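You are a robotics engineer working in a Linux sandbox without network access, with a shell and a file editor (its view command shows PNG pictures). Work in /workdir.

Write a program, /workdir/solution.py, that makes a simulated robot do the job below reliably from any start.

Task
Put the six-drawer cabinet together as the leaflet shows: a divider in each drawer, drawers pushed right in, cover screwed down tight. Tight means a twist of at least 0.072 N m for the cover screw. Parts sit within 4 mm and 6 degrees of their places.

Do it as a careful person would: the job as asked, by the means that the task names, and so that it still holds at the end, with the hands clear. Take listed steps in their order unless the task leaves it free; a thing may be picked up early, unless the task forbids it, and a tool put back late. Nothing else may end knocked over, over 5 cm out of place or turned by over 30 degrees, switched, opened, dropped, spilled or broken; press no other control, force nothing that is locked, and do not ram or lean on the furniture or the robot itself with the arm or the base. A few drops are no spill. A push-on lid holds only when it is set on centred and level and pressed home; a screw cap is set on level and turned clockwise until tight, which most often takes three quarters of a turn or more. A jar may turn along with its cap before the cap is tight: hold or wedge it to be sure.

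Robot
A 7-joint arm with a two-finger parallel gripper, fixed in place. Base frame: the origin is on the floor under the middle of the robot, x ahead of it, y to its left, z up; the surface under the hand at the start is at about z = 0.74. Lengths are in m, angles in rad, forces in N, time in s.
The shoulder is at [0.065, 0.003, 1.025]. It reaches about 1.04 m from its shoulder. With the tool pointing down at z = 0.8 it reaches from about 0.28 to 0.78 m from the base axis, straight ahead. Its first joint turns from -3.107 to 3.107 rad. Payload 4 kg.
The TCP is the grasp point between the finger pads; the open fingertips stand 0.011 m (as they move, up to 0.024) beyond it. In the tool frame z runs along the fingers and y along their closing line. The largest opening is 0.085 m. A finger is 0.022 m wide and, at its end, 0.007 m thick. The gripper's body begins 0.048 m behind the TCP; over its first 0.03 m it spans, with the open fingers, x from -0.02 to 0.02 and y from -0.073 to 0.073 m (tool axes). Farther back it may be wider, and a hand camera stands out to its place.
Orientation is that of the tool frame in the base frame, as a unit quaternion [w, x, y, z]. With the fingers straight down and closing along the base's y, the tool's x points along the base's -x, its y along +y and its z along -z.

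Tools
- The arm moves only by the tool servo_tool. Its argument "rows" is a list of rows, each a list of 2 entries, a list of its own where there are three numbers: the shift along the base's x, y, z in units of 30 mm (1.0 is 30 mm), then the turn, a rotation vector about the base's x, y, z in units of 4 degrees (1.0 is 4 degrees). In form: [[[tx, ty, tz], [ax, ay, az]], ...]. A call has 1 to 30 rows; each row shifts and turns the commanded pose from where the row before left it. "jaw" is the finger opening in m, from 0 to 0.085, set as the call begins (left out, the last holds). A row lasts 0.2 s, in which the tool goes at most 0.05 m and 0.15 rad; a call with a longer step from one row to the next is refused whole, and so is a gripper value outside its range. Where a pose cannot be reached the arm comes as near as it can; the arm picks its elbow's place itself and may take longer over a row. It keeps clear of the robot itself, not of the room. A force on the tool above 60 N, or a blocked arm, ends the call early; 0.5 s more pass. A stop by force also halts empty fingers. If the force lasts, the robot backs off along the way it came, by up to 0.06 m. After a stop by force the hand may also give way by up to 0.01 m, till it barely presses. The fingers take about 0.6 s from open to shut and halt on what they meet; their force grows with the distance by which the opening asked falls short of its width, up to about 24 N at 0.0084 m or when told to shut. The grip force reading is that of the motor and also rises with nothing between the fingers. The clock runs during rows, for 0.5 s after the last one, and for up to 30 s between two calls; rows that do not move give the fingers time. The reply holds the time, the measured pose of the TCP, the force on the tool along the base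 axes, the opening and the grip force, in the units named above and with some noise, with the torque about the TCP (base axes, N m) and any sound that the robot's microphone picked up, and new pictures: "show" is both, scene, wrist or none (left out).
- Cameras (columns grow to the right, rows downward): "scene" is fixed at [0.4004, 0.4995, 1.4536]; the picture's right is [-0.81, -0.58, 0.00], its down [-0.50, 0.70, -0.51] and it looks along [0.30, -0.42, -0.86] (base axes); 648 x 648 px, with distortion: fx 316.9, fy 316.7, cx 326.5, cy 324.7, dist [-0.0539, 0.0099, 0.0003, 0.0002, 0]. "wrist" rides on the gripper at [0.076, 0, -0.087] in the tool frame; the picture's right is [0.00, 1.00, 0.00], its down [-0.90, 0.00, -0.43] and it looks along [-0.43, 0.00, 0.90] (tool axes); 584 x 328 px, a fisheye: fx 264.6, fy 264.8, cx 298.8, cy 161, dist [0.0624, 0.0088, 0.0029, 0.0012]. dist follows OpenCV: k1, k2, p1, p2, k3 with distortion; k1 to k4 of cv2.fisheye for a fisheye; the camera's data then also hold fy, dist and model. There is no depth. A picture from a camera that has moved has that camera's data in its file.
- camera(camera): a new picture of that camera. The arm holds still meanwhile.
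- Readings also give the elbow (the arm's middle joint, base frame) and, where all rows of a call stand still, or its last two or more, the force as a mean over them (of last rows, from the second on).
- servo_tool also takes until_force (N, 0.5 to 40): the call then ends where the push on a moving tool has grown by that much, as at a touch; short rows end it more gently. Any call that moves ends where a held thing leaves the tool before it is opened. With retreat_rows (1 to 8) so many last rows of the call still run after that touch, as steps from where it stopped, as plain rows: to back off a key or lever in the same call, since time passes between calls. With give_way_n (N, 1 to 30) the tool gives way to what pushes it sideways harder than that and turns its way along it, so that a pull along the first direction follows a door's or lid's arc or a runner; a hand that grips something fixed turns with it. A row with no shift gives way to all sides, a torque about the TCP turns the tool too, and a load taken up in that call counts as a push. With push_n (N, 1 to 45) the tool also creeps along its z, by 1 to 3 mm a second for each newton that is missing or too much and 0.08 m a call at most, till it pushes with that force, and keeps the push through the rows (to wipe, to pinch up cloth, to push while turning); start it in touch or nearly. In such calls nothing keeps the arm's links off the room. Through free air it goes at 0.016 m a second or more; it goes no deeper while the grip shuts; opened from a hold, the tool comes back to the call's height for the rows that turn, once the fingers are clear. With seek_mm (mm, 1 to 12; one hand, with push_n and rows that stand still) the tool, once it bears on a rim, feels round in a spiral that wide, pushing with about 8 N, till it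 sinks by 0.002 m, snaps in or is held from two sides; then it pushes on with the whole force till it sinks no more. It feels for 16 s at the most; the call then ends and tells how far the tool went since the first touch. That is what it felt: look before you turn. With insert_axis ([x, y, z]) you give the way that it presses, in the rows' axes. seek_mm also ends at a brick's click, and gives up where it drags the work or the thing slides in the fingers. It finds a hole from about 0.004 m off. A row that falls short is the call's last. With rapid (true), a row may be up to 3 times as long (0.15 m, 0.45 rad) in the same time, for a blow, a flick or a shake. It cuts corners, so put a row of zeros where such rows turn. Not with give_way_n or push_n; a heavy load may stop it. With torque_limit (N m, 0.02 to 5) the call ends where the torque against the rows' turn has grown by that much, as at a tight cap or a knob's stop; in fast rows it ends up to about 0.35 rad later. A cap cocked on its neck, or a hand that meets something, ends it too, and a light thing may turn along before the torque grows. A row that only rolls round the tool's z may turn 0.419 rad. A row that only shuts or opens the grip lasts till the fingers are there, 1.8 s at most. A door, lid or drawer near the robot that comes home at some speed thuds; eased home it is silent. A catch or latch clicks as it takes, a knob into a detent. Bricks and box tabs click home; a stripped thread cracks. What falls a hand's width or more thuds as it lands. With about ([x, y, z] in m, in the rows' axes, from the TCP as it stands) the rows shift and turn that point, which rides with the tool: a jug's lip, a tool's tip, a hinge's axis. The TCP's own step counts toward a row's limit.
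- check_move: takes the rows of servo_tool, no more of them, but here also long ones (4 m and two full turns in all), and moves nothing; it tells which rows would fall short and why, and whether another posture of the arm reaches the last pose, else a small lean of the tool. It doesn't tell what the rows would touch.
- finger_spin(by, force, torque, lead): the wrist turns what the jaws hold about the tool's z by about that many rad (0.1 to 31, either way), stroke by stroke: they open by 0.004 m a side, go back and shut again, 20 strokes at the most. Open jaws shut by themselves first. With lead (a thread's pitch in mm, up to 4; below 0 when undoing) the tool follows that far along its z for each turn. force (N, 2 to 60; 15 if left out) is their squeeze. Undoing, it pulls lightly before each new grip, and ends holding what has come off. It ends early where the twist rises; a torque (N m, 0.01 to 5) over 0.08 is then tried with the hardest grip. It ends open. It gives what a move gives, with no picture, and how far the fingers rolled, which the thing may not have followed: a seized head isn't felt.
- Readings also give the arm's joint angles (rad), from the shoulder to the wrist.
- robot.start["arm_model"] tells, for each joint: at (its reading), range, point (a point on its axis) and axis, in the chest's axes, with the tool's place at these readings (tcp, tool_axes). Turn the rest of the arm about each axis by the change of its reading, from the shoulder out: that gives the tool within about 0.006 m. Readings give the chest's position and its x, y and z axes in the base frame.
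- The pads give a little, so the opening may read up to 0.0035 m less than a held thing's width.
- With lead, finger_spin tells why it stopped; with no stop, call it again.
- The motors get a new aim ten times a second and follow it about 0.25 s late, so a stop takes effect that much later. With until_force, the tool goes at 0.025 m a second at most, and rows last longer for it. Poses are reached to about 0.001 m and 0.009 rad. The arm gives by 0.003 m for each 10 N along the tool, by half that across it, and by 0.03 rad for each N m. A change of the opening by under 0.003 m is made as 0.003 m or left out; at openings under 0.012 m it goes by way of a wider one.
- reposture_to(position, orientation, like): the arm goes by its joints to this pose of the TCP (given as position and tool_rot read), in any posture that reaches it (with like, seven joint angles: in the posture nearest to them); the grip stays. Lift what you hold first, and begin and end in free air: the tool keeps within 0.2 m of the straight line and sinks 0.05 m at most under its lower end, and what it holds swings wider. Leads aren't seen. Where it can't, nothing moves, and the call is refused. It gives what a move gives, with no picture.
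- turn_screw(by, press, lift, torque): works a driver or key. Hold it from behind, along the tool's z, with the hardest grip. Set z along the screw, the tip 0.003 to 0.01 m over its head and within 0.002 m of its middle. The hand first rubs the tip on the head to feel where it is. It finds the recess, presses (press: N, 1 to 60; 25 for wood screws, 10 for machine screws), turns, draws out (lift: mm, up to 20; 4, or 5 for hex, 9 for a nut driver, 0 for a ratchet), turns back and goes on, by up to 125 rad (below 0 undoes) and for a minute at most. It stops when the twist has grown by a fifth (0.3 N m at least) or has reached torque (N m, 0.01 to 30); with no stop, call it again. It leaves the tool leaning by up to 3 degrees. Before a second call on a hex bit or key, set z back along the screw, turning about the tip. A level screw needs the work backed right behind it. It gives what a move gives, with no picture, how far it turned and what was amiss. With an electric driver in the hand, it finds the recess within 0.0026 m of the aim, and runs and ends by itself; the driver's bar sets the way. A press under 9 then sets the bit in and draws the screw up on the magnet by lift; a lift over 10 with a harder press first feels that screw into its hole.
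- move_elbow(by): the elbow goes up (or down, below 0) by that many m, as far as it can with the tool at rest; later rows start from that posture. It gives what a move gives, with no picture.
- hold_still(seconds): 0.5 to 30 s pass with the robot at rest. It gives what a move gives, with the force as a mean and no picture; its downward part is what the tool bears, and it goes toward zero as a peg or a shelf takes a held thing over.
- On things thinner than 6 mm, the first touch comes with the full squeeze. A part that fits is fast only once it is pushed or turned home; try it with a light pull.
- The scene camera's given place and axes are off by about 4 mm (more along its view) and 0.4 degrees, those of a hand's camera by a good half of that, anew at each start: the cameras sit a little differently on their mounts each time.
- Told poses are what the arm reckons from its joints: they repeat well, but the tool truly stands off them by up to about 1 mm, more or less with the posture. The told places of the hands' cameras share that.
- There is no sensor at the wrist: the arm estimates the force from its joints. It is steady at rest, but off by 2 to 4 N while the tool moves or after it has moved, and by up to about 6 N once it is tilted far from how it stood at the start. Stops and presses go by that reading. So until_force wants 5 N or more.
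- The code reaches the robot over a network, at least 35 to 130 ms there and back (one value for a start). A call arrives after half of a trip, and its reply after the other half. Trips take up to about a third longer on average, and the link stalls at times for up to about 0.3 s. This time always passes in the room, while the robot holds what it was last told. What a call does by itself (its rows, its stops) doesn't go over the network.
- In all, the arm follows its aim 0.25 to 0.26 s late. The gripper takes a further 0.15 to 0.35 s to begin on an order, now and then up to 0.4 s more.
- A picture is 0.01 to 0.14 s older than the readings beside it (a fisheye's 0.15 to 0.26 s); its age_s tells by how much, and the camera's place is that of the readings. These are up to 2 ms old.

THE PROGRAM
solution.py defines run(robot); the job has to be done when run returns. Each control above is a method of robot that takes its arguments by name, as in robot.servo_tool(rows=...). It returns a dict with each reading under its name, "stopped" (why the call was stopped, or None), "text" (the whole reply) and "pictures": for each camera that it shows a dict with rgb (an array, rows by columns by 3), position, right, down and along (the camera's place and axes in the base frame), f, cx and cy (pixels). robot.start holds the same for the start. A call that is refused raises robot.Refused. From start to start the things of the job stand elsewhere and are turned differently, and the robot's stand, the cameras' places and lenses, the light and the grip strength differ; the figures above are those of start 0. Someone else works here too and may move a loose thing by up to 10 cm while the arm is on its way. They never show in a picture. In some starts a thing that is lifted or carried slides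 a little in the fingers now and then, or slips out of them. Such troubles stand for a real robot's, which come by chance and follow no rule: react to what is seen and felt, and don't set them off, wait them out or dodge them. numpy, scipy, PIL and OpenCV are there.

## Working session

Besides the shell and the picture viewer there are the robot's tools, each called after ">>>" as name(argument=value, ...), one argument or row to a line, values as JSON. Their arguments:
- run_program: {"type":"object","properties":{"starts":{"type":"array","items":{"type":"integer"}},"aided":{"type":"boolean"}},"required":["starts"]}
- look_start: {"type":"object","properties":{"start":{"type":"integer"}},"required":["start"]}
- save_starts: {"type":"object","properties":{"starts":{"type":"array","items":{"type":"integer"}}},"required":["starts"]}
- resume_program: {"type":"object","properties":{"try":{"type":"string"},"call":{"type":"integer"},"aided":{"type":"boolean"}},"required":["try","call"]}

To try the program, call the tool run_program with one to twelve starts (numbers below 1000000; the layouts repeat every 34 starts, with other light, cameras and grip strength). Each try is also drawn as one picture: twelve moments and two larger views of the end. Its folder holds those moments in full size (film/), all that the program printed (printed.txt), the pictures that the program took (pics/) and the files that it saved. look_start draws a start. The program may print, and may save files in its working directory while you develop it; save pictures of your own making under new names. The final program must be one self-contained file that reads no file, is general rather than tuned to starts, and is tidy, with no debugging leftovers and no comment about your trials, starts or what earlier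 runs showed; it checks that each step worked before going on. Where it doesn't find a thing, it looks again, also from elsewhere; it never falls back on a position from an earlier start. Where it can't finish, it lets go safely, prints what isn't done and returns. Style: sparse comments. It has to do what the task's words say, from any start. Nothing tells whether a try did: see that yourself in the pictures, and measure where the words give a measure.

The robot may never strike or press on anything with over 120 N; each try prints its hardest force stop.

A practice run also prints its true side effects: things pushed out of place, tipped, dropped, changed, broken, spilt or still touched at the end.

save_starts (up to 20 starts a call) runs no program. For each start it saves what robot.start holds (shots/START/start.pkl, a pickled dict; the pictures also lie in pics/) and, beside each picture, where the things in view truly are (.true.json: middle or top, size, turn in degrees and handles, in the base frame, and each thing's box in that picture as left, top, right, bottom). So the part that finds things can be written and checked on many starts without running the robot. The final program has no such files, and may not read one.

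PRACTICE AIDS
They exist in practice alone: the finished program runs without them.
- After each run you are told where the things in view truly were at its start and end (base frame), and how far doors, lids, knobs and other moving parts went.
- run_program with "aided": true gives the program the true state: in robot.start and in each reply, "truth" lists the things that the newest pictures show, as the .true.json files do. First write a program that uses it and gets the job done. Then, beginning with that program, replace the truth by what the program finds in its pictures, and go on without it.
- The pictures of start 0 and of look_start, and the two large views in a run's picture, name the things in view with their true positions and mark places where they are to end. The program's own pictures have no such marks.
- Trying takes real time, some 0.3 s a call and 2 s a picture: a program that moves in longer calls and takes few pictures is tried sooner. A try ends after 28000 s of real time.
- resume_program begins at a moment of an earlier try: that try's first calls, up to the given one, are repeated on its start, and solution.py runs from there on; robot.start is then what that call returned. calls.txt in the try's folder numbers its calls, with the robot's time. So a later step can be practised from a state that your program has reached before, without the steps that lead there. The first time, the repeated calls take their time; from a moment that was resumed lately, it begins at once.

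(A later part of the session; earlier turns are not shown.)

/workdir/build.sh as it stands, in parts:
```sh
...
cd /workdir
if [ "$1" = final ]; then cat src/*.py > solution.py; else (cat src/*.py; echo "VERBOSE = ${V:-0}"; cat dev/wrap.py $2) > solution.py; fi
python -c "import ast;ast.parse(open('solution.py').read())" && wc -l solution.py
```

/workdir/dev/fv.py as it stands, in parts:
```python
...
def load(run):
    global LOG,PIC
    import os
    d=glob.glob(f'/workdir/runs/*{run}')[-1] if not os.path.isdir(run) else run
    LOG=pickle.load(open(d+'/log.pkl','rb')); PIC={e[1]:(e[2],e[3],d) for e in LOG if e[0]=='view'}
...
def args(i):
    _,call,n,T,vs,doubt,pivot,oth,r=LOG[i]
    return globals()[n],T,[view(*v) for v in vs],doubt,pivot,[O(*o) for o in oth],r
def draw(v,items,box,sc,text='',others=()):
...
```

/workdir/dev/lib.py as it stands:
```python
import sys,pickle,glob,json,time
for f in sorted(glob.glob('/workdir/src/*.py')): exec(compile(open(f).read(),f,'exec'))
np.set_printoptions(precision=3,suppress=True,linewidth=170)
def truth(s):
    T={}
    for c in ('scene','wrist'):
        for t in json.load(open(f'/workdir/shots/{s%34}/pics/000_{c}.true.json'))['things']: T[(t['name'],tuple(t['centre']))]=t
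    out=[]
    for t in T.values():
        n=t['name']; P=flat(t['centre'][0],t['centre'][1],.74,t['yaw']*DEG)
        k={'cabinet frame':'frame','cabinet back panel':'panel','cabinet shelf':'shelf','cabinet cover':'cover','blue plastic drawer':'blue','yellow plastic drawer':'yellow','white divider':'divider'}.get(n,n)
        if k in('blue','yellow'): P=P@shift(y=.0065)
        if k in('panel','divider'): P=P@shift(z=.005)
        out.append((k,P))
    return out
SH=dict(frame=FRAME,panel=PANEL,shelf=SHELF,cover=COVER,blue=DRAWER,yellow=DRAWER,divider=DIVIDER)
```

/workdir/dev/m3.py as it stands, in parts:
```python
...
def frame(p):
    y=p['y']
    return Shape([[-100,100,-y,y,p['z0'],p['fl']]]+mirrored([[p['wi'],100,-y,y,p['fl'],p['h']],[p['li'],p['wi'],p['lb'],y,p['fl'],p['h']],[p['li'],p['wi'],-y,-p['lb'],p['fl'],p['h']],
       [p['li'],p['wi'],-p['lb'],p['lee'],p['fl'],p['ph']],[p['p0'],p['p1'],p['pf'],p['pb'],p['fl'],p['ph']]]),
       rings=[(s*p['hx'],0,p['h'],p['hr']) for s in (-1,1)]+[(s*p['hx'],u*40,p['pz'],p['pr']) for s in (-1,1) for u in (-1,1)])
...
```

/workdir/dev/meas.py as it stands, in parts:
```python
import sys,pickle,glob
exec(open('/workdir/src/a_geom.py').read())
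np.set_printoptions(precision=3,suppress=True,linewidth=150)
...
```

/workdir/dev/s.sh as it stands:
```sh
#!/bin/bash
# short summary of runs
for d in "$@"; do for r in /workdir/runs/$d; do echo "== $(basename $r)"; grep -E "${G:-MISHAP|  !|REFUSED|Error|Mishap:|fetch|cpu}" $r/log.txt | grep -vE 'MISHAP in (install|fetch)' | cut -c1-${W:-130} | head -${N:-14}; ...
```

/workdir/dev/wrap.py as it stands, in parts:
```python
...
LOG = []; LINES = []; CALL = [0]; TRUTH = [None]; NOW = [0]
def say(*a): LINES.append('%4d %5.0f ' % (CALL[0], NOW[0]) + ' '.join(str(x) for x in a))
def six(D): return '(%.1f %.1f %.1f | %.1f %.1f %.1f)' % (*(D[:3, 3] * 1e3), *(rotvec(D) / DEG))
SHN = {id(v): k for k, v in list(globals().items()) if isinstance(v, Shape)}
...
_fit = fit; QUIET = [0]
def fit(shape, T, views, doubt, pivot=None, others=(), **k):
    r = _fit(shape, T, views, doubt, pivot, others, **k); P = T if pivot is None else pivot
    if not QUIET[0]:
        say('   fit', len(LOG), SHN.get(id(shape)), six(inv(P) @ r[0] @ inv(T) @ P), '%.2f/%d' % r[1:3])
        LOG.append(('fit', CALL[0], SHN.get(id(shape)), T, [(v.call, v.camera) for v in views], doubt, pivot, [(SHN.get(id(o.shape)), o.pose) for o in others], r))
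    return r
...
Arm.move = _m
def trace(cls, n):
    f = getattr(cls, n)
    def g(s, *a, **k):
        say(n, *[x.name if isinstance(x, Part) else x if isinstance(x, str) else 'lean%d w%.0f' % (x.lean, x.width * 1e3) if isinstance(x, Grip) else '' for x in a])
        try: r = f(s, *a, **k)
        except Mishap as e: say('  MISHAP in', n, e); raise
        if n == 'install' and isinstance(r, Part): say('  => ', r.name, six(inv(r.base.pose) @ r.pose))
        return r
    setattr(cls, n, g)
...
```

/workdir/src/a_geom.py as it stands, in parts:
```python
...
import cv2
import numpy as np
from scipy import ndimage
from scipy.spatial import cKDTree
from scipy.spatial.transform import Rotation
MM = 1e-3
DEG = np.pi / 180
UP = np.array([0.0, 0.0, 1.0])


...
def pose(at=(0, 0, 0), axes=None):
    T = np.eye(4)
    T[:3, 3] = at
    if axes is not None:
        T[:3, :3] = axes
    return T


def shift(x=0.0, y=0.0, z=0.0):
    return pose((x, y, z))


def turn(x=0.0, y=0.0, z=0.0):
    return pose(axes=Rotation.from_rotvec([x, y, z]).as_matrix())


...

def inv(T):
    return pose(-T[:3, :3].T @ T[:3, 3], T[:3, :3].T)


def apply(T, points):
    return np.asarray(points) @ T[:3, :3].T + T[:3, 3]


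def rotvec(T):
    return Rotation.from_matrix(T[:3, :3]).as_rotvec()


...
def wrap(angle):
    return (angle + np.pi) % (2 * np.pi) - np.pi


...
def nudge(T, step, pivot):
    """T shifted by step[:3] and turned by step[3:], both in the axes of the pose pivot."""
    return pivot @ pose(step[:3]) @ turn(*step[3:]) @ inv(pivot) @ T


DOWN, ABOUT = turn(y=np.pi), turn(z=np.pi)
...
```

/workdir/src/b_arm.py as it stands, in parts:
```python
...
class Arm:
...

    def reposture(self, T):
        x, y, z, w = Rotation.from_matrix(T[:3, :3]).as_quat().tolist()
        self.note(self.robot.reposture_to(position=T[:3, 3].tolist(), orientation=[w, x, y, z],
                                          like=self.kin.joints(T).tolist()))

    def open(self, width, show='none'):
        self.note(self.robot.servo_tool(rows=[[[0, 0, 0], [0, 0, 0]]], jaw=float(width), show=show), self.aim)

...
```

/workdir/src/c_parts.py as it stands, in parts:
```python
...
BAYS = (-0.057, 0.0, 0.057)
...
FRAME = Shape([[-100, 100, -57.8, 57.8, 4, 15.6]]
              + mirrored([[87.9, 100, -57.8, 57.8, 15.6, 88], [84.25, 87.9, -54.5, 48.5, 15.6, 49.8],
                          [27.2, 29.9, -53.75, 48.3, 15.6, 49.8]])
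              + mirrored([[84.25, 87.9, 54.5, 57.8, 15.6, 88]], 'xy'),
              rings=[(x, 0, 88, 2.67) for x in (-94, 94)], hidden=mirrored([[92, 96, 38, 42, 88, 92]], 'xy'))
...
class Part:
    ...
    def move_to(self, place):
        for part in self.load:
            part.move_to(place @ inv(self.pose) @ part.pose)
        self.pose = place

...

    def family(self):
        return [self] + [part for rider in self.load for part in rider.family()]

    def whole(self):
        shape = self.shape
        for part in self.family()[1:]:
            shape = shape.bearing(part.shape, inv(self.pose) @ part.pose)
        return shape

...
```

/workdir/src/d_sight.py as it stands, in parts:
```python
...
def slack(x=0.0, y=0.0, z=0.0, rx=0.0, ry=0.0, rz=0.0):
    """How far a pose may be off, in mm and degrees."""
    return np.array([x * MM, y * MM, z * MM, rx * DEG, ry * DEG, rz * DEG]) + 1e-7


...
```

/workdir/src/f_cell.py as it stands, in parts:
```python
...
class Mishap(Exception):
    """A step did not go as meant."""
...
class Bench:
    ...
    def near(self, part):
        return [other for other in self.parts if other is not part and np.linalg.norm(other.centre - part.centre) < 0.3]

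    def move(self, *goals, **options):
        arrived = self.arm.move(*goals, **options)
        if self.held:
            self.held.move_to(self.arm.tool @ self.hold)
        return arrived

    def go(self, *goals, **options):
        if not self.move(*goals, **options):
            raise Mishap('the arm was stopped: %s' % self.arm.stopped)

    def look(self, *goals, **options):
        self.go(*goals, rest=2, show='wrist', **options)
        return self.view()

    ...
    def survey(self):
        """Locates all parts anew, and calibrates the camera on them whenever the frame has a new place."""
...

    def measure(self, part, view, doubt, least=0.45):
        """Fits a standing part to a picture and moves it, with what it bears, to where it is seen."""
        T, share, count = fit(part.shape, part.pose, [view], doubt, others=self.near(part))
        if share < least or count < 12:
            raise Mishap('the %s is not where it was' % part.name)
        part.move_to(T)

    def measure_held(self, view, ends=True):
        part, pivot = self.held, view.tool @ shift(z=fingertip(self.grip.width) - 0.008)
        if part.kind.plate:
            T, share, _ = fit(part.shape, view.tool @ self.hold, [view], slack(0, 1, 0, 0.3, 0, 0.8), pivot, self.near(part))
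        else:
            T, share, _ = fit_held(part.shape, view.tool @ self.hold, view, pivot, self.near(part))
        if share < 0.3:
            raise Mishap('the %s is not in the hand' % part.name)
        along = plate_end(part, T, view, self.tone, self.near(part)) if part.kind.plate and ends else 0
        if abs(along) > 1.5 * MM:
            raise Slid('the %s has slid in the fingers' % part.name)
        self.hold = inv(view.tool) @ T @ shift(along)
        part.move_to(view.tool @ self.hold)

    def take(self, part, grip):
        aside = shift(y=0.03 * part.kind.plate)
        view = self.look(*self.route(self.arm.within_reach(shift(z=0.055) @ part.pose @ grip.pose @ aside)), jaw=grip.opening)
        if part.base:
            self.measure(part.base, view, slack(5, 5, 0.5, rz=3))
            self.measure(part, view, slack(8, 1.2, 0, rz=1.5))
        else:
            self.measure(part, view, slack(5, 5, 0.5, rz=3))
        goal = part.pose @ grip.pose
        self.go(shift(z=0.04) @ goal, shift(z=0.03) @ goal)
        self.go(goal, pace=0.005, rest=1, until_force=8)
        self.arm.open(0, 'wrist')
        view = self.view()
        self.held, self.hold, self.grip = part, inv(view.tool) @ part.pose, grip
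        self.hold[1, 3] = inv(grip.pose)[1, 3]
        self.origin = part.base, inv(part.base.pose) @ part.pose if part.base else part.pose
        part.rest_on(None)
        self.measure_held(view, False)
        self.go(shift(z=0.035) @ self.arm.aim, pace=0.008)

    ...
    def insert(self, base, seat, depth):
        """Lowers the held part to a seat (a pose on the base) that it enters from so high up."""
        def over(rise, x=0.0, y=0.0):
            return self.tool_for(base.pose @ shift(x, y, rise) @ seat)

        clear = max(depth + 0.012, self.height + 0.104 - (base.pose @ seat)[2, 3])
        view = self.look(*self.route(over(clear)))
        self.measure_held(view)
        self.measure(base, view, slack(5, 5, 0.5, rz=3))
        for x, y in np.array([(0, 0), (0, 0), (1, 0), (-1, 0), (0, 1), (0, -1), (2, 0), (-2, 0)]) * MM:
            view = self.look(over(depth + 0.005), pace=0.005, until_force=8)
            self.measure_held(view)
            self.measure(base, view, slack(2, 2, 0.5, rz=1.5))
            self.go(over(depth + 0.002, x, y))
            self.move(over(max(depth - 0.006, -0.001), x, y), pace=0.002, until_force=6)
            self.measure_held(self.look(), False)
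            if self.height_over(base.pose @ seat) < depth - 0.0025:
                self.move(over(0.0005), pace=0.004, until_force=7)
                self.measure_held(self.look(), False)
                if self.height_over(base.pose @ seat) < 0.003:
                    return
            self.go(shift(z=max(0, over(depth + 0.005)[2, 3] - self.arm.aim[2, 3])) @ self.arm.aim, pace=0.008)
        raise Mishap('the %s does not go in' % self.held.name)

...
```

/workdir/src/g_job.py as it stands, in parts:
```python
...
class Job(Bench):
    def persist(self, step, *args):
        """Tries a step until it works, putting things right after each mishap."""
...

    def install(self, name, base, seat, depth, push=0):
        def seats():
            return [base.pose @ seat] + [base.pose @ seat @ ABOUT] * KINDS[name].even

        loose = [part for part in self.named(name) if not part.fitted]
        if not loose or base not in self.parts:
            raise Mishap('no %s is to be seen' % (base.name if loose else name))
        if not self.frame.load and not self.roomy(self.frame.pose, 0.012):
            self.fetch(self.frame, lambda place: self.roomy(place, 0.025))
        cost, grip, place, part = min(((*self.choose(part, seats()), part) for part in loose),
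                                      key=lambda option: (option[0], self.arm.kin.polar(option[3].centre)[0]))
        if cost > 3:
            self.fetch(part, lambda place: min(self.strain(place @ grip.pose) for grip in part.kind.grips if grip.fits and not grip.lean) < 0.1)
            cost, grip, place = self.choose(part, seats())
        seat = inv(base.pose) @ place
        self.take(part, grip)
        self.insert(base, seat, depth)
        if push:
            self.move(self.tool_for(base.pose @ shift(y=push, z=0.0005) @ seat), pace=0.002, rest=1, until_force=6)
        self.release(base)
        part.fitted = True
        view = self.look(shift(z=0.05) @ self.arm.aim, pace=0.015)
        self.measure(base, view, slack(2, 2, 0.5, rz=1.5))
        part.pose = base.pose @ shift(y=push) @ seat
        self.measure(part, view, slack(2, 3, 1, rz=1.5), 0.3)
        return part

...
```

View /workdir/v/a.png

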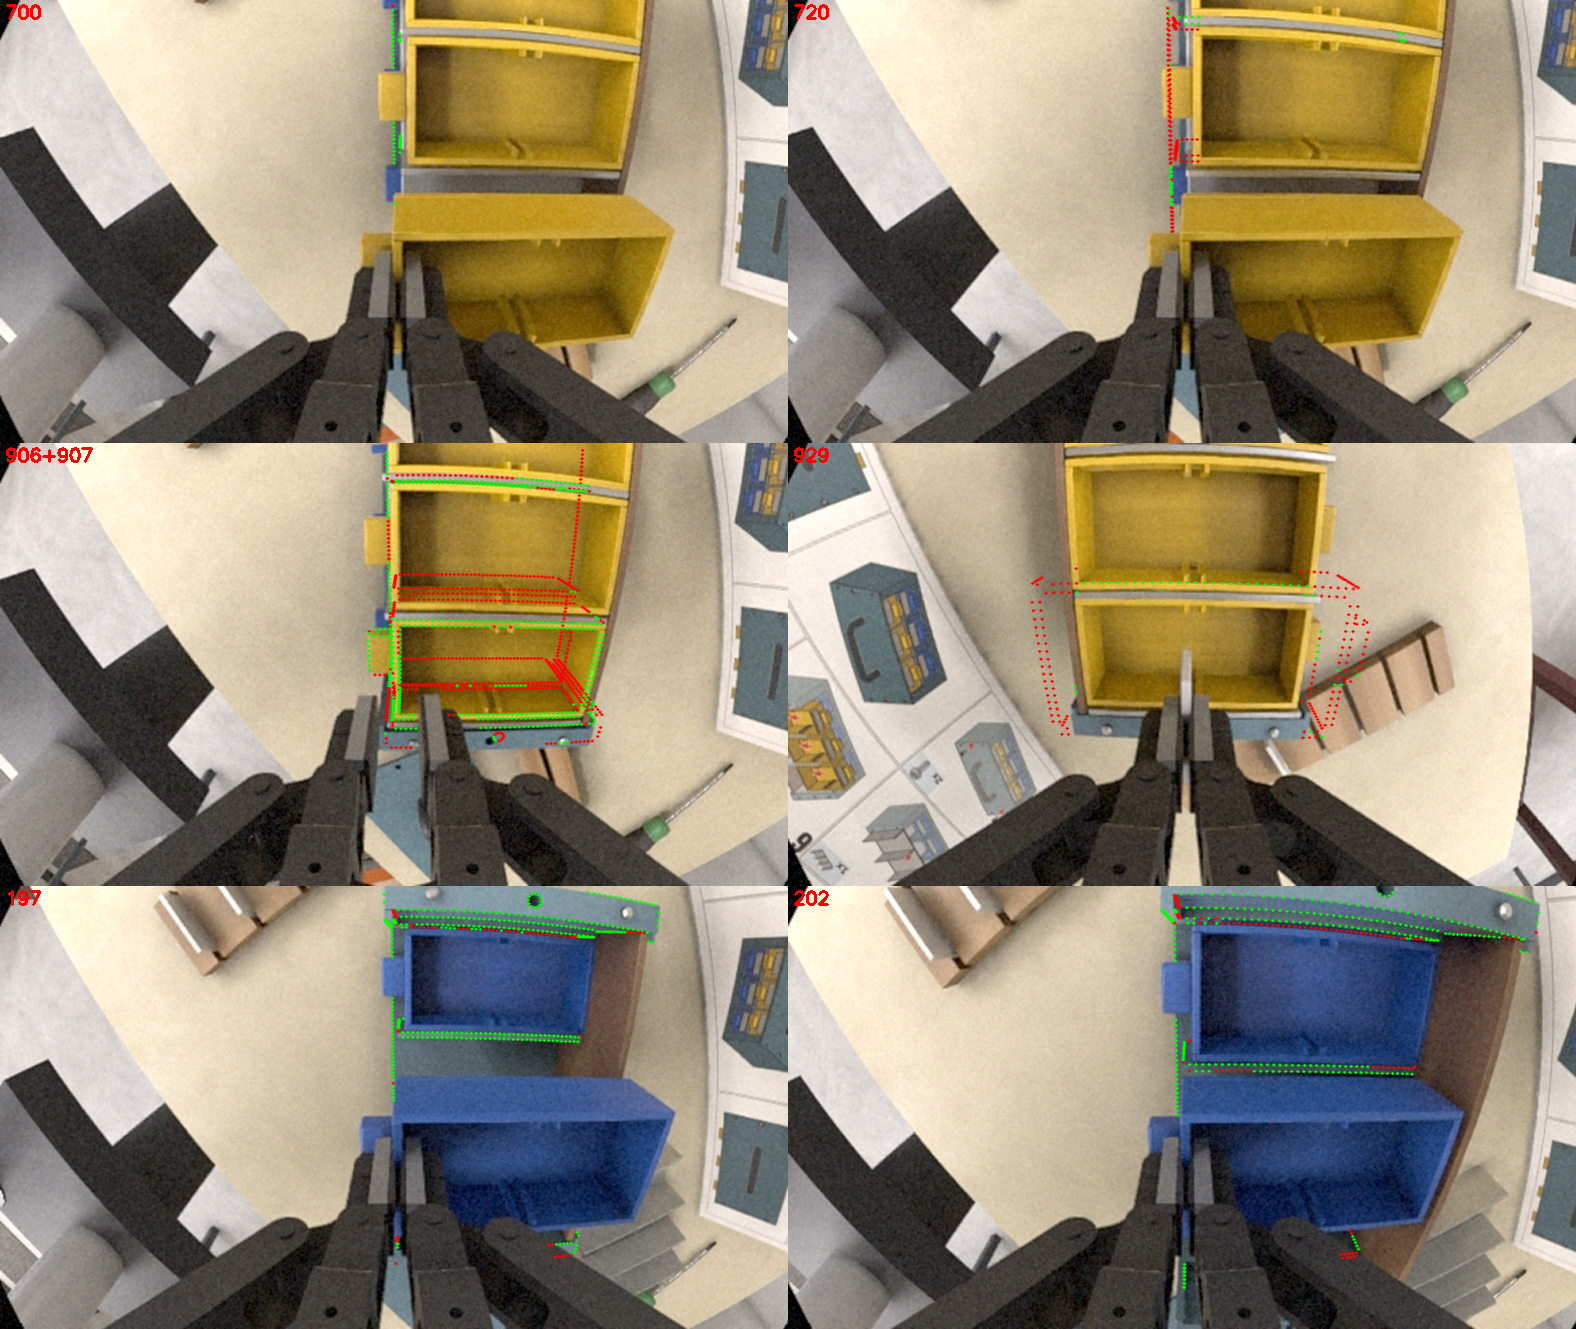

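```bash
cd /workdir; cat > dev/q4.py <<'E'
exec(open('/workdir/dev/fv.py').read())
load(sys.argv[1])
print('det',np.linalg.det(LOG[929][3]) if len(LOG)>929 and LOG[929][0]=='fit' else '')
C=None;E=[]
for e in LOG:
    if e[0]!='call': continue
    _,n,name,k,r=e
    w,x,y,z=r['tool_rot']; M=pose(r['position'],Rotation.from_quat([x,y,z,w]).as_matrix())
    if C is None or name!='servo_tool' or r['stopped']: C=M; E.append(None); continue
    d=np.zeros(3)
    for t,a in k['rows']:
        C=pose(C[:3,3]+np.array(t)*.03,turn(*np.array(a)*4*DEG)[:3,:3]@C[:3,:3]); d+=np.array(t)*30
    err=np.r_[(M-C)[:3,3]*1e3,rotvec(M@inv(C))/DEG]; E.append((n,err,d,len(k['rows']),'until_force' in k))
    if int(sys.argv[2])<=n<=int(sys.argv[3]): print(n,len(k['rows']),'U' if 'until_force' in k else ' ',d.round(1),' '.join('%5.2f'%v for v in err))
for lag in (1,2,3,5,8):
    D=np.array([E[i+lag][1]-E[i][1] for i in range(len(E)-lag) if all(E[i:i+lag+1])]); print(lag,D.std(0).round(2))
E
python dev/q4.py 010_start0 38 67
```

```text
det 1.287639448346499
38 4 U [-0.  -0.  -7.8]  0.93 -0.00 -0.11  0.08 -0.24 -0.30
39 2   [0. 0. 0.]  0.83 -0.00  0.19  0.08 -0.24 -0.30
40 17 U [ -0.    0.  -65.9]  0.54 -0.21 -0.21  0.07 -0.26 -0.38
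41 2   [0. 0. 0.]  0.54 -0.11 -0.11  0.07 -0.26 -0.38
42 1   [0. 0. 0.]  0.54 -0.11 -0.01  0.07 -0.26 -0.38
43 6   [ 0.  0. 50.]  1.14 -0.71 -0.31  0.07 -0.26 -0.38
44 22   [-218.2  313.5  -41. ]  1.20 -0.62  0.09  0.14 -0.29 -0.03
45 2   [  0.   -0.2 -25.2]  1.10 -0.07  0.28  0.14 -0.32 -0.28
46 7 U [ -0.   -0.1 -30. ]  1.15 -0.59  0.16  0.14 -0.35 -0.15
47 1   [0. 0. 0.]  1.15 -0.59  0.26  0.14 -0.35 -0.15
48 5   [ 0.  0. 35.]  0.75 -0.09  0.36  0.13 -0.19 -0.15
49 17   [ 163.3 -193.9   69.3]  0.93 -0.30  0.05 -0.19 -0.33 -0.12
50 12 U [ -0.1   0.4 -48.7]  1.17 -0.62  0.04 -0.07 -0.46 -0.22
51 1   [ 0.3 -0.1 -2.6]  1.38 -0.69  0.08 -0.01 -0.53 -0.37
52 4 U [-0.1  0.1 -8. ]  1.37 -0.94 -0.16 -0.00 -0.58 -0.41
53 2   [0. 0. 0.]  1.47 -0.94 -0.06 -0.00 -0.58 -0.41
54 7 U [ -0.    0.1 -27.5]  1.21 -0.80 -0.35 -0.18 -0.18 -0.27
55 2   [0. 0. 0.]  1.21 -0.80 -0.05 -0.18 -0.18 -0.27
56 4 U [ 3.9 -2.1 -0.2]  0.79 -0.73  0.03 -0.10 -0.32 -0.38
57 1   [0. 0. 0.]  1.39 -0.93 -0.07 -0.10 -0.32 -0.23
58 6   [ 0.  0. 50.]  1.19 -0.73 -0.07 -0.10 -0.32 -0.23
59 30   [ 13.2 197.9 111. ]  1.28 -0.32  0.16  0.06  0.45  0.27
60 14   [  18.8   83.  -122.9]  1.15 -0.58 -0.42 -0.31  0.23 -0.07
61 2   [  0.2  -1.  -24.9]  1.30 -0.59 -0.14 -0.02  0.36  0.13
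62 7 U [ -0.   0. -30.]  1.54 -1.31 -0.58 -0.00  0.37  0.18
63 1   [0. 0. 0.]  1.54 -1.41 -0.58 -0.00  0.37  0.18
64 5   [ 0.  0. 35.]  1.44 -1.11  0.62 -0.00  0.37  0.18
65 21   [ -62.9 -327.6   68.1]  1.10 -1.22  0.20  0.02  0.27  0.21
66 12 U [ -0.3   0.1 -48.8]  1.58 -1.29 -0.54  0.14  0.11  0.19
67 1   [-0.2 -0.2 -3.1]  1.94 -1.00 -1.09  0.10  0.20  0.17
1 [0.45 0.39 0.69 0.17 0.18 0.16]
2 [0.53 0.45 0.9  0.2  0.21 0.19]
3 [0.55 0.48 0.92 0.23 0.23 0.2 ]
5 [0.58 0.52 0.98 0.24 0.24 0.21]
8 [0.63 0.53 1.03 0.26 0.25 0.25]
```

```bash
cd /workdir; awk '($1>=194 && $1<=196) || ($1>=207 && $1<=208)' runs/010_start2/log.txt | cut -c1-330 | head -14; python - <<'E'
p='src/a_geom.py'; s=open(p).read()
s=s.replace('''def inv(T):
    return pose(-T[:3, :3].T @ T[:3, 3], T[:3, :3].T)


''','').replace("UP = np.array([0.0, 0.0, 1.0])\n","UP = np.array([0.0, 0.0, 1.0])\n").replace("import numpy as np\n","import numpy as np\nfrom numpy.linalg import inv\n")
open(p,'w').write(s)
p='src/b_arm.py'; s=open(p).read()
s=s.replace('''    def reposture(self''','''    def settle(self, goal, points, tolerance):
        """Corrects the pose in small steps, till points that ride with the tool stand close to where they should."""
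        for _ in range(6):
            miss = (apply(goal, points) - apply(self.tool, points)) * [1, 1, 0.4]
            if np.linalg.norm(miss, axis=1).max() < tolerance:
                break
            step = np.r_[apply(inv(self.tool), goal[:3, 3]), rotvec(inv(self.tool) @ goal)]
            self.move(nudge(self.aim, 0.7 * step, self.aim))

    def reposture(self''')
open(p,'w').write(s)
p='src/f_cell.py'; s=open(p).read()
a=s.index('    def measure(self'); b=s.index('    def measure_held')
s=s[:a]+'''    def measure(self, part, view, doubt):
        """Fits a standing part to a picture, first as one with all that it is joined to."""
        root = part.root()
        others = [other for other in self.near(root) if other.root() is not root]
        T, share, count = fit(root.whole(), root.pose, [view], doubt, others=others)
        if share < 0.35 or count < 12:
            raise Mishap('the %s is not where it was' % root.name)
        root.move_to(T)
        if root.load:
            self.refine(part, view, slack(1, 1, 0, rz=0.7))

    def refine(self, part, view, doubt):
        T, share, count = fit(part.shape, part.pose, [view], doubt, others=self.near(part))
        if share > 0.4 and count > 25:
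            part.move_to(T)
        return share

'''+s[b:]
s=s.replace('''        if part.base:
            self.measure(part.base, view, slack(5, 5, 0.5, rz=3))
            self.measure(part, view, slack(8, 1.2, 0, rz=1.5))
        else:
            self.measure(part, view, slack(5, 5, 0.5, rz=3))
''','''        self.measure(part.base or part, view, slack(5, 5, 0.5, rz=3))
        if part.base and self.refine(part, view, slack(8, 1.2, 0, rz=1.5)) < 0.4:
            raise Mishap('the %s is not in its holder' % part.name)
''')
s=s.replace('''            self.go(over(depth + 0.002, x, y))
            self.move(over(max(depth - 0.006, -0.001), x, y), pace=0.002, until_force=6)
''','''            self.go(over(depth + 0.002, x, y))
            self.arm.settle(over(depth + 0.002, x, y), apply(self.hold, self.held.shape.corners[::2]), 0.35 * MM)
            self.move(shift(z=-min(0.008, depth + 0.003)) @ self.arm.aim, pace=0.002, until_force=6)
''')
open(p,'w').write(s)
p='src/c_parts.py'; s=open(p).read()
s=s.replace('''    def family(self):''','''    def root(self):
        return self.base.root() if self.base else self

    def family(self):''')
open(p,'w').write(s)
p='src/g_job.py'; s=open(p).read()
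a=s.index('        view = self.look(shift(z=0.05)'); b=s.index('def run')
s=s[:a]+'''        part.pose = base.pose @ shift(y=push) @ meant
        view = self.look(shift(z=0.05) @ self.arm.aim, pace=0.015)
        self.measure(base, view, slack(2, 2, 0.5, rz=1.5))
        self.refine(part, view, slack(1.5, 3, 0, rz=1.5))
        return part

    def row(self, name, base, y, floor):
        drawers = [self.persist(self.install, name, base, shift(x, y - 0.0042, floor), 0.034, 0.0042) for x in BAYS]
        for drawer in drawers:
            self.persist(self.install, 'divider', drawer, shift(z=0.0033), 0.0287)

    def assemble(self):
        self.survey()
        self.persist(self.install, 'back panel', self.frame, shift(0, 0.0515, 0.0156), 0.0724)
        self.row('blue drawer', self.frame, -0.0003, 0.0156)
        shelf = self.persist(self.install, 'shelf', self.frame, shift(0, -0.0025, 0.0498), 0.0382)
        self.row('yellow drawer', shelf, -0.0003 - (inv(self.frame.pose) @ shelf.pose)[1, 3], 0.0035)
        self.persist(self.install, 'cover', self.frame, shift(z=0.088), 0.004)


'''+s[b:]
s=s.replace("def install(self, name, base, seat, depth, push=0):","def install(self, name, base, meant, depth, push=0):").replace("[base.pose @ seat] + [base.pose @ seat @ ABOUT]","[base.pose @ meant] + [base.pose @ meant @ ABOUT]")
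open(p,'w').write(s)
p='dev/wrap.py'; s=open(p).read()
s=s.replace("def fit(shape, T","def nm(sh): return SHN.get(id(sh)) or (sh.boxes, sh.points, sh.tangents)\ndef lab(sh): return SHN.get(id(sh), 'whole%d' % len(sh.boxes))\ndef fit(shape, T").replace("say('   fit', len(LOG), SHN.get(id(shape)),","say('   fit', len(LOG), lab(shape),").replace("LOG.append(('fit', CALL[0], SHN.get(id(shape)), T, [(v.call","LOG.append(('fit', CALL[0], nm(shape), T, [(v.call")
s=s.replace("six(inv(r.base.pose) @ r.pose))","six(inv(s.frame.pose) @ r.pose))")
s=s.replace("def trace(cls, n):",'''_settle = Arm.settle
def _st(s, goal, points, tol):
    global VERBOSE
    c, v, VERBOSE = CALL[0], VERBOSE, 0; e = lambda: np.linalg.norm((apply(goal, points) - apply(s.tool, points))[:, :2], axis=1).max() * 1e3
    a = e(); r = _settle(s, goal, points, tol); VERBOSE = v; say('   settle %.2f -> %.2f in %d' % (a, e(), CALL[0] - c)); return r
Arm.settle = _st
def trace(cls, n):''')
open(p,'w').write(s)
p='dev/fv.py'; s=open(p).read()
s=s.replace("    return globals()[n],T,","    if isinstance(n,str): sh=globals()[n]\n    else: sh=copy.copy(FRAME); sh.boxes,sh.points,sh.tangents=n\n    return sh,T,")
open(p,'w').write(s)
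E
V=1 ./build.sh dev
```

```text
 194   454    HELD 602 DRAWER (-0.6 0.0 0.1 | -0.2 0.1 -0.4) 0.85/266
 195   456    mv err (-0.2 0.1 -0.0 | 0.1 0.1 0.2) z76.2 F [0.2, 0.6, -2.1] w2.8 q-0.5 1.0
 195   456 insert frame  
 196   458   ! servo_tool stopped in row 7: the held thing left the tool; the commanded pose is now the measured one heard: thud|stopped in row 7: the held thing left the tool; the commanded pose is now the measured one
 196   458    mv err (29.3 375.3 73.8 | -0.2 -0.5 76.8) z219.8 F [-0.1, 0.0, -1.0] w0.0 q-0.6 0.9
 196   458   MISHAP in insert the arm was stopped: stopped in row 7: the held thing left the tool; the commanded pose is now the measured one
 196   458   MISHAP in install the arm was stopped: stopped in row 7: the held thing left the tool; the commanded pose is now the measured one
 196   458 recover 
 196   458 scan
 207   486    mv err (-0.1 0.1 0.5 | -0.2 -0.3 -0.1) z295.7 F [0.4, 0.9, -1.0] w85.2 q0.2 -0.0
 207   486 found frame 0.75(598,9,-152) cover 0.87(433,-259,94) yello 0.72(609,475,-70) rack 0.77(507,178,-88) stand 0.86(535,-246,88)
 207   486 install yellow drawer frame   
 207   486 take yellow drawer lean0 w3
1211 solution.py
```

>>> run_program(
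  starts=[0,1],
  aided=true,
)

```text
start 0: the program ran to its end; ended at 1184 s after 507 calls; force stops 0; side effects: six cover is still touched; picture: runs/011_start0/film.png
truly, at the start (base frame, m): cabinet frame middle [0.574, 0.001, 0.786], turned -119.0 degrees; cabinet back panel middle [0.552, -0.225, 0.78], turned -92.0 degrees; cabinet shelf middle [0.641, -0.222, 0.758], turned -89.0 degrees; blue plastic drawer middle [0.432, 0.274, 0.756], turned -82.0 degrees; white divider middle [0.461, 0.172, 0.758], turned -86.0 degrees; blue plastic drawer middle [0.498, 0.492, 0.756], turned 124.0 degrees; white divider middle [0.494, 0.175, 0.758], turned -86.0 degrees; blue plastic drawer middle [0.632, 0.348, 0.756], turned -98.0 degrees; white divider middle [0.528, 0.177, 0.758], turned -86.0 degrees; yellow plastic drawer middle [0.456, 0.377, 0.756], turned -81.0 degrees; white divider middle [0.562, 0.179, 0.758], turned -86.0 degrees; yellow plastic drawer middle [0.602, 0.269, 0.756], turned -88.0 degrees; white divider middle [0.596, 0.182, 0.758], turned -86.0 degrees; yellow plastic drawer middle [0.668, 0.521, 0.756], turned 130.0 degrees; white divider middle [0.63, 0.184, 0.758], turned -86.0 degrees; cabinet cover middle [0.439, -0.235, 0.762], turned -90.0 degrees
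truly, at the end (base frame, m): cabinet frame middle [0.574, 0.001, 0.786], turned -119.0 degrees; cabinet shelf middle [0.573, 0.002, 0.808], turned 62.0 degrees; blue plastic drawer middle [0.595, 0.054, 0.772], turned -119.0 degrees; blue plastic drawer middle [0.541, -0.046, 0.772], turned -119.0 degrees; blue plastic drawer middle [0.568, 0.004, 0.772], turned -119.0 degrees; yellow plastic drawer middle [0.568, 0.005, 0.81], turned -119.0 degrees; yellow plastic drawer middle [0.595, 0.054, 0.81], turned -118.0 degrees; yellow plastic drawer middle [0.541, -0.045, 0.81], turned -118.0 degrees; cabinet cover middle [0.575, 0.002, 0.864], turned 61.0 degrees; cover screw middle [0.753, 0.197, 0.743], turned -177.0 degrees; cover screw middle [0.673, 0.169, 0.754], turned -86.0 degrees; slotted divider block middle [0.567, 0.18, 0.747], turned -86.0 degrees; slotted panel block middle [0.552, -0.225, 0.75], turned -92.0 degrees; leaflet middle [0.847, -0.074, 0.873], turned -96.0 degrees; green screwdriver middle [0.661, -0.38, 0.755], turned 20.0 degrees
e
    raise Mishap('the %s is not where it was' % root.name)
<run_path>.Mishap: the frame is not where it was

start 1: the program ran to its end; ended at 818 s after 386 calls; force stops 0; side effects: six divider is still touched; picture: runs/011_start1/film.png
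truly, at the start (base frame, m): cabinet frame middle [0.571, -0.048, 0.786], turned 87.0 degrees; cabinet back panel middle [0.5, -0.283, 0.78], turned -92.0 degrees; cabinet shelf middle [0.632, -0.304, 0.758], turned -58.0 degrees; blue plastic drawer middle [0.42, 0.225, 0.756], turned -84.0 degrees; white divider middle [0.378, 0.138, 0.758], turned -92.0 degrees; blue plastic drawer middle [0.418, 0.411, 0.756], turned -57.0 degrees; white divider middle [0.412, 0.137, 0.758], turned -92.0 degrees; blue plastic drawer middle [0.572, 0.297, 0.756], turned -96.0 degrees; white divider middle [0.446, 0.136, 0.758], turned -92.0 degrees; yellow plastic drawer middle [0.403, 0.301, 0.756], turned -92.0 degrees; white divider middle [0.48, 0.135, 0.758], turned -92.0 degrees; yellow plastic drawer middle [0.569, 0.218, 0.756], turned -90.0 degrees; white divider middle [0.514, 0.134, 0.758], turned -92.0 degrees; yellow plastic drawer middle [0.597, 0.446, 0.756], turned 100.0 degrees; white divider middle [0.548, 0.133, 0.758], turned -92.0 degrees; cabinet cover middle [0.377, -0.164, 0.762], turned -107.0 degrees
truly, at the end (base frame, m): cabinet frame middle [0.571, -0.048, 0.786], turned 87.0 degrees; cabinet back panel middle [0.519, -0.046, 0.791], turned -93.0 degrees; cabinet shelf middle [0.574, -0.049, 0.808], turned -93.0 degrees; white divider middle [0.37, 0.14, 0.758], turned -93.0 degrees; yellow plastic drawer middle [0.579, -0.05, 0.81], turned 87.0 degrees; yellow plastic drawer middle [0.57, -0.105, 0.825], turned -93.0 degrees; white divider middle [0.519, 0.159, 0.755], turned -104.0 degrees; yellow plastic drawer middle [0.581, 0.007, 0.81], turned 87.0 degrees; white divider middle [0.568, -0.104, 0.843], turned -93.0 degrees; cabinet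 cover middle [0.377, -0.164, 0.762], turned -107.0 degrees; cover screw middle [0.665, 0.101, 0.744], turned 88.0 degrees; cover screw middle [0.677, 0.026, 0.744], turned 12.0 degrees; slotted panel block middle [0.5, -0.283, 0.75], turned -91.0 degrees; slotted divider block middle [0.475, 0.135, 0.747], turned -93.0 degrees; leaflet middle [0.85, -0.002, 0.873], turned -94.0 degrees; green screwdriver middle [0.556, -0.499, 0.755], turned 15.0 degrees
raise Slid('the %s has slid in the fingers' % part.name)
<run_path>.Slid: the divider has slid in the fingers
```

```bash
cd /workdir; G='MISHAP|fetch|cpu|=>|settle|  !' N=62 W=100 dev/s.sh 011_start0 | sed 's/servo_tool stopped in//; s/: the force on.*//' | awk '{printf "%s |", $0; if (/=>|MISHAP/) printf "\n"}' | tr -s ' ';  G='MISHAP|fetch|cpu|=>|settle|  !|end ' N=72 W=100 dev/s.sh 011_start1 | sed 's/servo_tool stopped in//; s/: the force on.*//' | awk '{printf "%s |", $0; if (/=>|MISHAP/) printf "\n"}' | tr -s ' '
```

```text
== 011_start0 | 31 97 settle 0.85 -> 1.17 in 6 | 37 108 => back panel (-0.1 52.0 15.6 | 0.0 0.0 0.1) |
 47 133 settle 0.35 -> 0.30 in 1 | 54 143 => blue drawer (-57.5 -0.7 15.6 | 0.0 -0.0 0.2) |
 69 175 settle 0.40 -> 0.65 in 6 | 76 186 => blue drawer (0.3 0.4 15.6 | -0.0 0.0 -0.2) |
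 89 215 settle 0.55 -> 0.27 in 5 | 96 226 => blue drawer (56.6 0.2 15.6 | -0.0 0.0 -0.4) |
 107 253 settle 0.32 -> 0.33 in 2 | 113 262 => divider (-57.3 -0.5 18.9 | 0.0 -0.0 -0.1) |
 126 290 settle 0.35 -> 0.27 in 4 | 132 300 => divider (-0.3 0.2 18.9 | -0.0 0.0 -0.2) |
 144 321 settle 0.34 -> 0.30 in 4 | 150 330 => divider (56.7 0.1 18.9 | -0.0 0.0 -0.2) |
 166 367 settle 1.17 -> 0.71 in 6 | 172 377 => shelf (-0.5 -1.2 49.8 | 0.0 0.0 -0.2) |
 181 396 settle 0.43 -> 0.20 in 1 | 188 407 => yellow drawer (-57.6 -0.7 53.3 | 0.0 -0.0 0.2) |
 203 438 settle 0.35 -> 0.46 in 6 | 210 449 => yellow drawer (-0.4 -0.1 53.3 | 0.0 -0.0 0.1) |
 210 449 fetch yellow drawer | 225 492 ! row 7 | 225 492 MISHAP in take the arm was stopped: stopped in row 7 |
 237 522 fetch yellow drawer | 272 606 settle 0.72 -> 0.74 in 6 | 279 617 => yellow drawer (56.1 -0.2 53.3 | 0.0 -0.0 -0.1) |
 288 641 settle 0.22 -> 0.22 in 0 | 294 650 => divider (-57.9 -0.8 56.6 | 0.0 -0.0 0.3) |
 304 674 settle 0.37 -> 0.32 in 1 | 310 682 => divider (-0.7 -0.4 56.6 | 0.0 -0.0 -0.2) |
 324 704 settle 0.52 -> 0.27 in 6 | 330 713 => divider (55.5 -0.3 56.6 | 0.0 -0.0 0.1) |
 338 736 MISHAP in insert the frame is not where it was |
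 362 801 MISHAP in insert the frame is not where it was |
 387 866 MISHAP in insert the frame is not where it was |
 411 930 MISHAP in insert the frame is not where it was |
 435 993 MISHAP in insert the frame is not where it was |
 459 1057 MISHAP in insert the frame is not where it was |
 483 1120 MISHAP in insert the frame is not where it was |
 507 1184 MISHAP in insert the frame is not where it was |
 507 1184 cpu 85 |== 011_start1 | 21 88 end -2.1 | 21 88 MISHAP in insert the back panel has slid in the fingers |
 32 111 end -0.9 | 33 112 end -0.2 | 37 116 settle 0.59 -> 0.19 in 3 | 43 126 => back panel (0.4 51.7 15.6 | -0.0 0.0 0.0) |
 58 155 settle 0.74 -> 0.48 in 6 | 65 166 => blue drawer (-56.8 0.0 15.6 | 0.0 -0.0 0.4) |
 69 176 MISHAP in take the blue drawer is not in the hand |
 95 240 settle 0.68 -> 1.15 in 6 | 102 251 => blue drawer (0.5 0.2 15.6 | 0.0 -0.0 0.3) |
 117 281 settle 0.63 -> 1.08 in 6 | 124 291 => blue drawer (56.2 -0.5 15.6 | 0.0 0.0 -0.1) |
 131 312 end -1.3 | 132 315 end 0.0 | 139 320 settle 0.55 -> 0.68 in 6 | 145 329 => divider (-55.8 0.3 18.9 | 0.0 -0.0 -0.0) |
 151 343 end -1.7 | 151 343 MISHAP in insert the divider has slid in the fingers |
 162 367 end -0.9 | 163 370 end 0.1 | 165 372 settle 1.15 -> 0.29 in 1 | 171 381 => divider (1.2 0.1 18.9 | 0.0 -0.0 -0.0) |
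 178 400 end -0.8 | 179 403 end 0.1 | 186 409 settle 0.35 -> 0.60 in 6 | 192 417 => divider (56.8 -1.0 18.9 | 0.0 0.0 -0.2) |
 205 443 settle 0.96 -> 0.28 in 4 | 211 453 => shelf (0.0 -2.4 49.8 | -0.0 0.0 0.1) |
 225 478 settle 1.05 -> 1.09 in 6 | 226 480 ! row 5 | 230 485 settle 0.16 -> 0.16 in 0 | 235 493 ! row 6 | 237 496 => yellow drawer (-56.9 -0.9 53.3 | -0.0 0.0 0.0) |
 252 525 settle 0.88 -> 0.87 in 6 | 259 536 => yellow drawer (-0.9 -1.4 53.3 | 0.0 0.0 -0.1) |
 259 536 fetch yellow drawer | 295 613 settle 0.53 -> 0.54 in 6 | 302 624 => yellow drawer (56.2 -0.7 53.3 | 0.0 0.0 0.1) |
 309 643 end -1.1 | 310 645 end inf | 310 645 MISHAP in insert the divider has slid in the fingers |
 321 669 end -2.2 | 321 669 MISHAP in insert the divider has slid in the fingers |
 324 677 ! row 11 | 332 692 end -0.5 | 333 694 end inf | 333 694 MISHAP in insert the divider has slid in the fingers |
 344 718 end -3.4 | 344 718 MISHAP in insert the divider has slid in the fingers |
 347 727 ! row 11 | 355 742 end -1.7 | 355 742 MISHAP in insert the divider has slid in the fingers |
 356 745 ! row 14: the held thing left the tool; the commanded pose is now | 356 745 MISHAP in put_back the arm was stopped: stopped in row 14: the held thing left the tool |
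 356 745 MISHAP in recover the arm was stopped: stopped in row 14: the held thing left the tool; |
 373 791 end -0.1 | 374 792 end -4.4 | 374 792 MISHAP in insert the divider has slid in the fingers |
 385 816 end -1.4 | 386 818 end -4.7 | 386 818 MISHAP in insert the divider has slid in the fingers |
 386 818 cpu 68 |
```

```bash
cd /workdir; grep -E 'calib|found' runs/011_start1/log.txt | head -2 | cut -c1-100; awk '($1>=17 && $1<=21)||($1>=66 && $1<=69) || ($1>=303 && $1<=310)|| ($1>=385)' runs/011_start1/log.txt | grep -E 'fit|HELD|end' | cut -c1-120
```

```text
  14    61 calibrate (-0.6 0.4 -6.7 | 0.1 -0.3 0.4) 0.7393
  14    61 found frame 0.48(569,-46,88) cover 0.61(378,-164,73) blue  0.46(574,298,-95) blue  0.43(4
  19    82    fit 57 PANEL (0.0 0.1 0.0 | 0.0 -0.0 0.2) 0.83/39
  21    88    fit 63 PANEL (0.0 -0.0 -0.0 | -0.0 0.0 -0.2) 0.53/39
  21    88    end -2.1
  66   172    fit 199 DRAWER (1.8 -0.1 -0.2 | -0.0 0.0 0.1) 0.84/389
  69   176    HELD 207 DRAWER (1.3 -0.2 0.6 | 0.2 0.7 -0.4) 0.19/274
 304   633    fit 913 whole12 (-1.0 0.0 0.5 | 0.0 0.0 0.1) 0.68/799
 304   633    fit 914 RACK (-0.0 0.1 -0.0 | -0.0 0.0 -0.0) 0.73/581
 304   633    fit 915 DIVIDER (0.2 -0.5 -0.0 | 0.0 -0.0 -0.2) 0.80/64
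 307   637    fit 923 DIVIDER (0.0 -0.1 0.0 | -0.0 -0.0 0.0) 0.67/40
 309   643    fit 929 DIVIDER (-0.0 -0.1 -0.0 | 0.0 0.0 -0.1) 0.66/40
 309   643    end -1.1
 309   643    fit 930 whole84 (0.1 0.4 0.3 | -0.0 0.0 0.3) 0.60/540
 309   643    fit 931 DRAWER (-0.6 -0.1 0.0 | 0.0 -0.0 -0.1) 0.33/260
 310   645    fit 935 DIVIDER (-0.0 0.0 -0.0 | 0.0 0.0 -0.0) 0.41/41
 310   645    end inf
 385   816    fit 1181 DIVIDER (-0.0 -0.0 0.0 | 0.0 0.0 -0.0) 0.70/40
 385   816    end -1.4
 385   816    fit 1182 whole84 (-0.4 -0.4 -0.1 | 0.0 -0.0 -0.1) 0.62/538
 385   816    fit 1183 DRAWER (0.4 -0.3 0.0 | -0.0 0.0 -0.2) 0.26/256
 386   818    fit 1187 DIVIDER (-0.0 0.0 -0.0 | 0.0 0.0 -0.0) 0.47/41
 386   818    end -4.7
```

```bash
cd /workdir; python dev/fv.py 011_start1 2.0 4 190,20,390,300 57 63 207 923 929+931 935 1181+1183 1187
```

```text
(no output)
```

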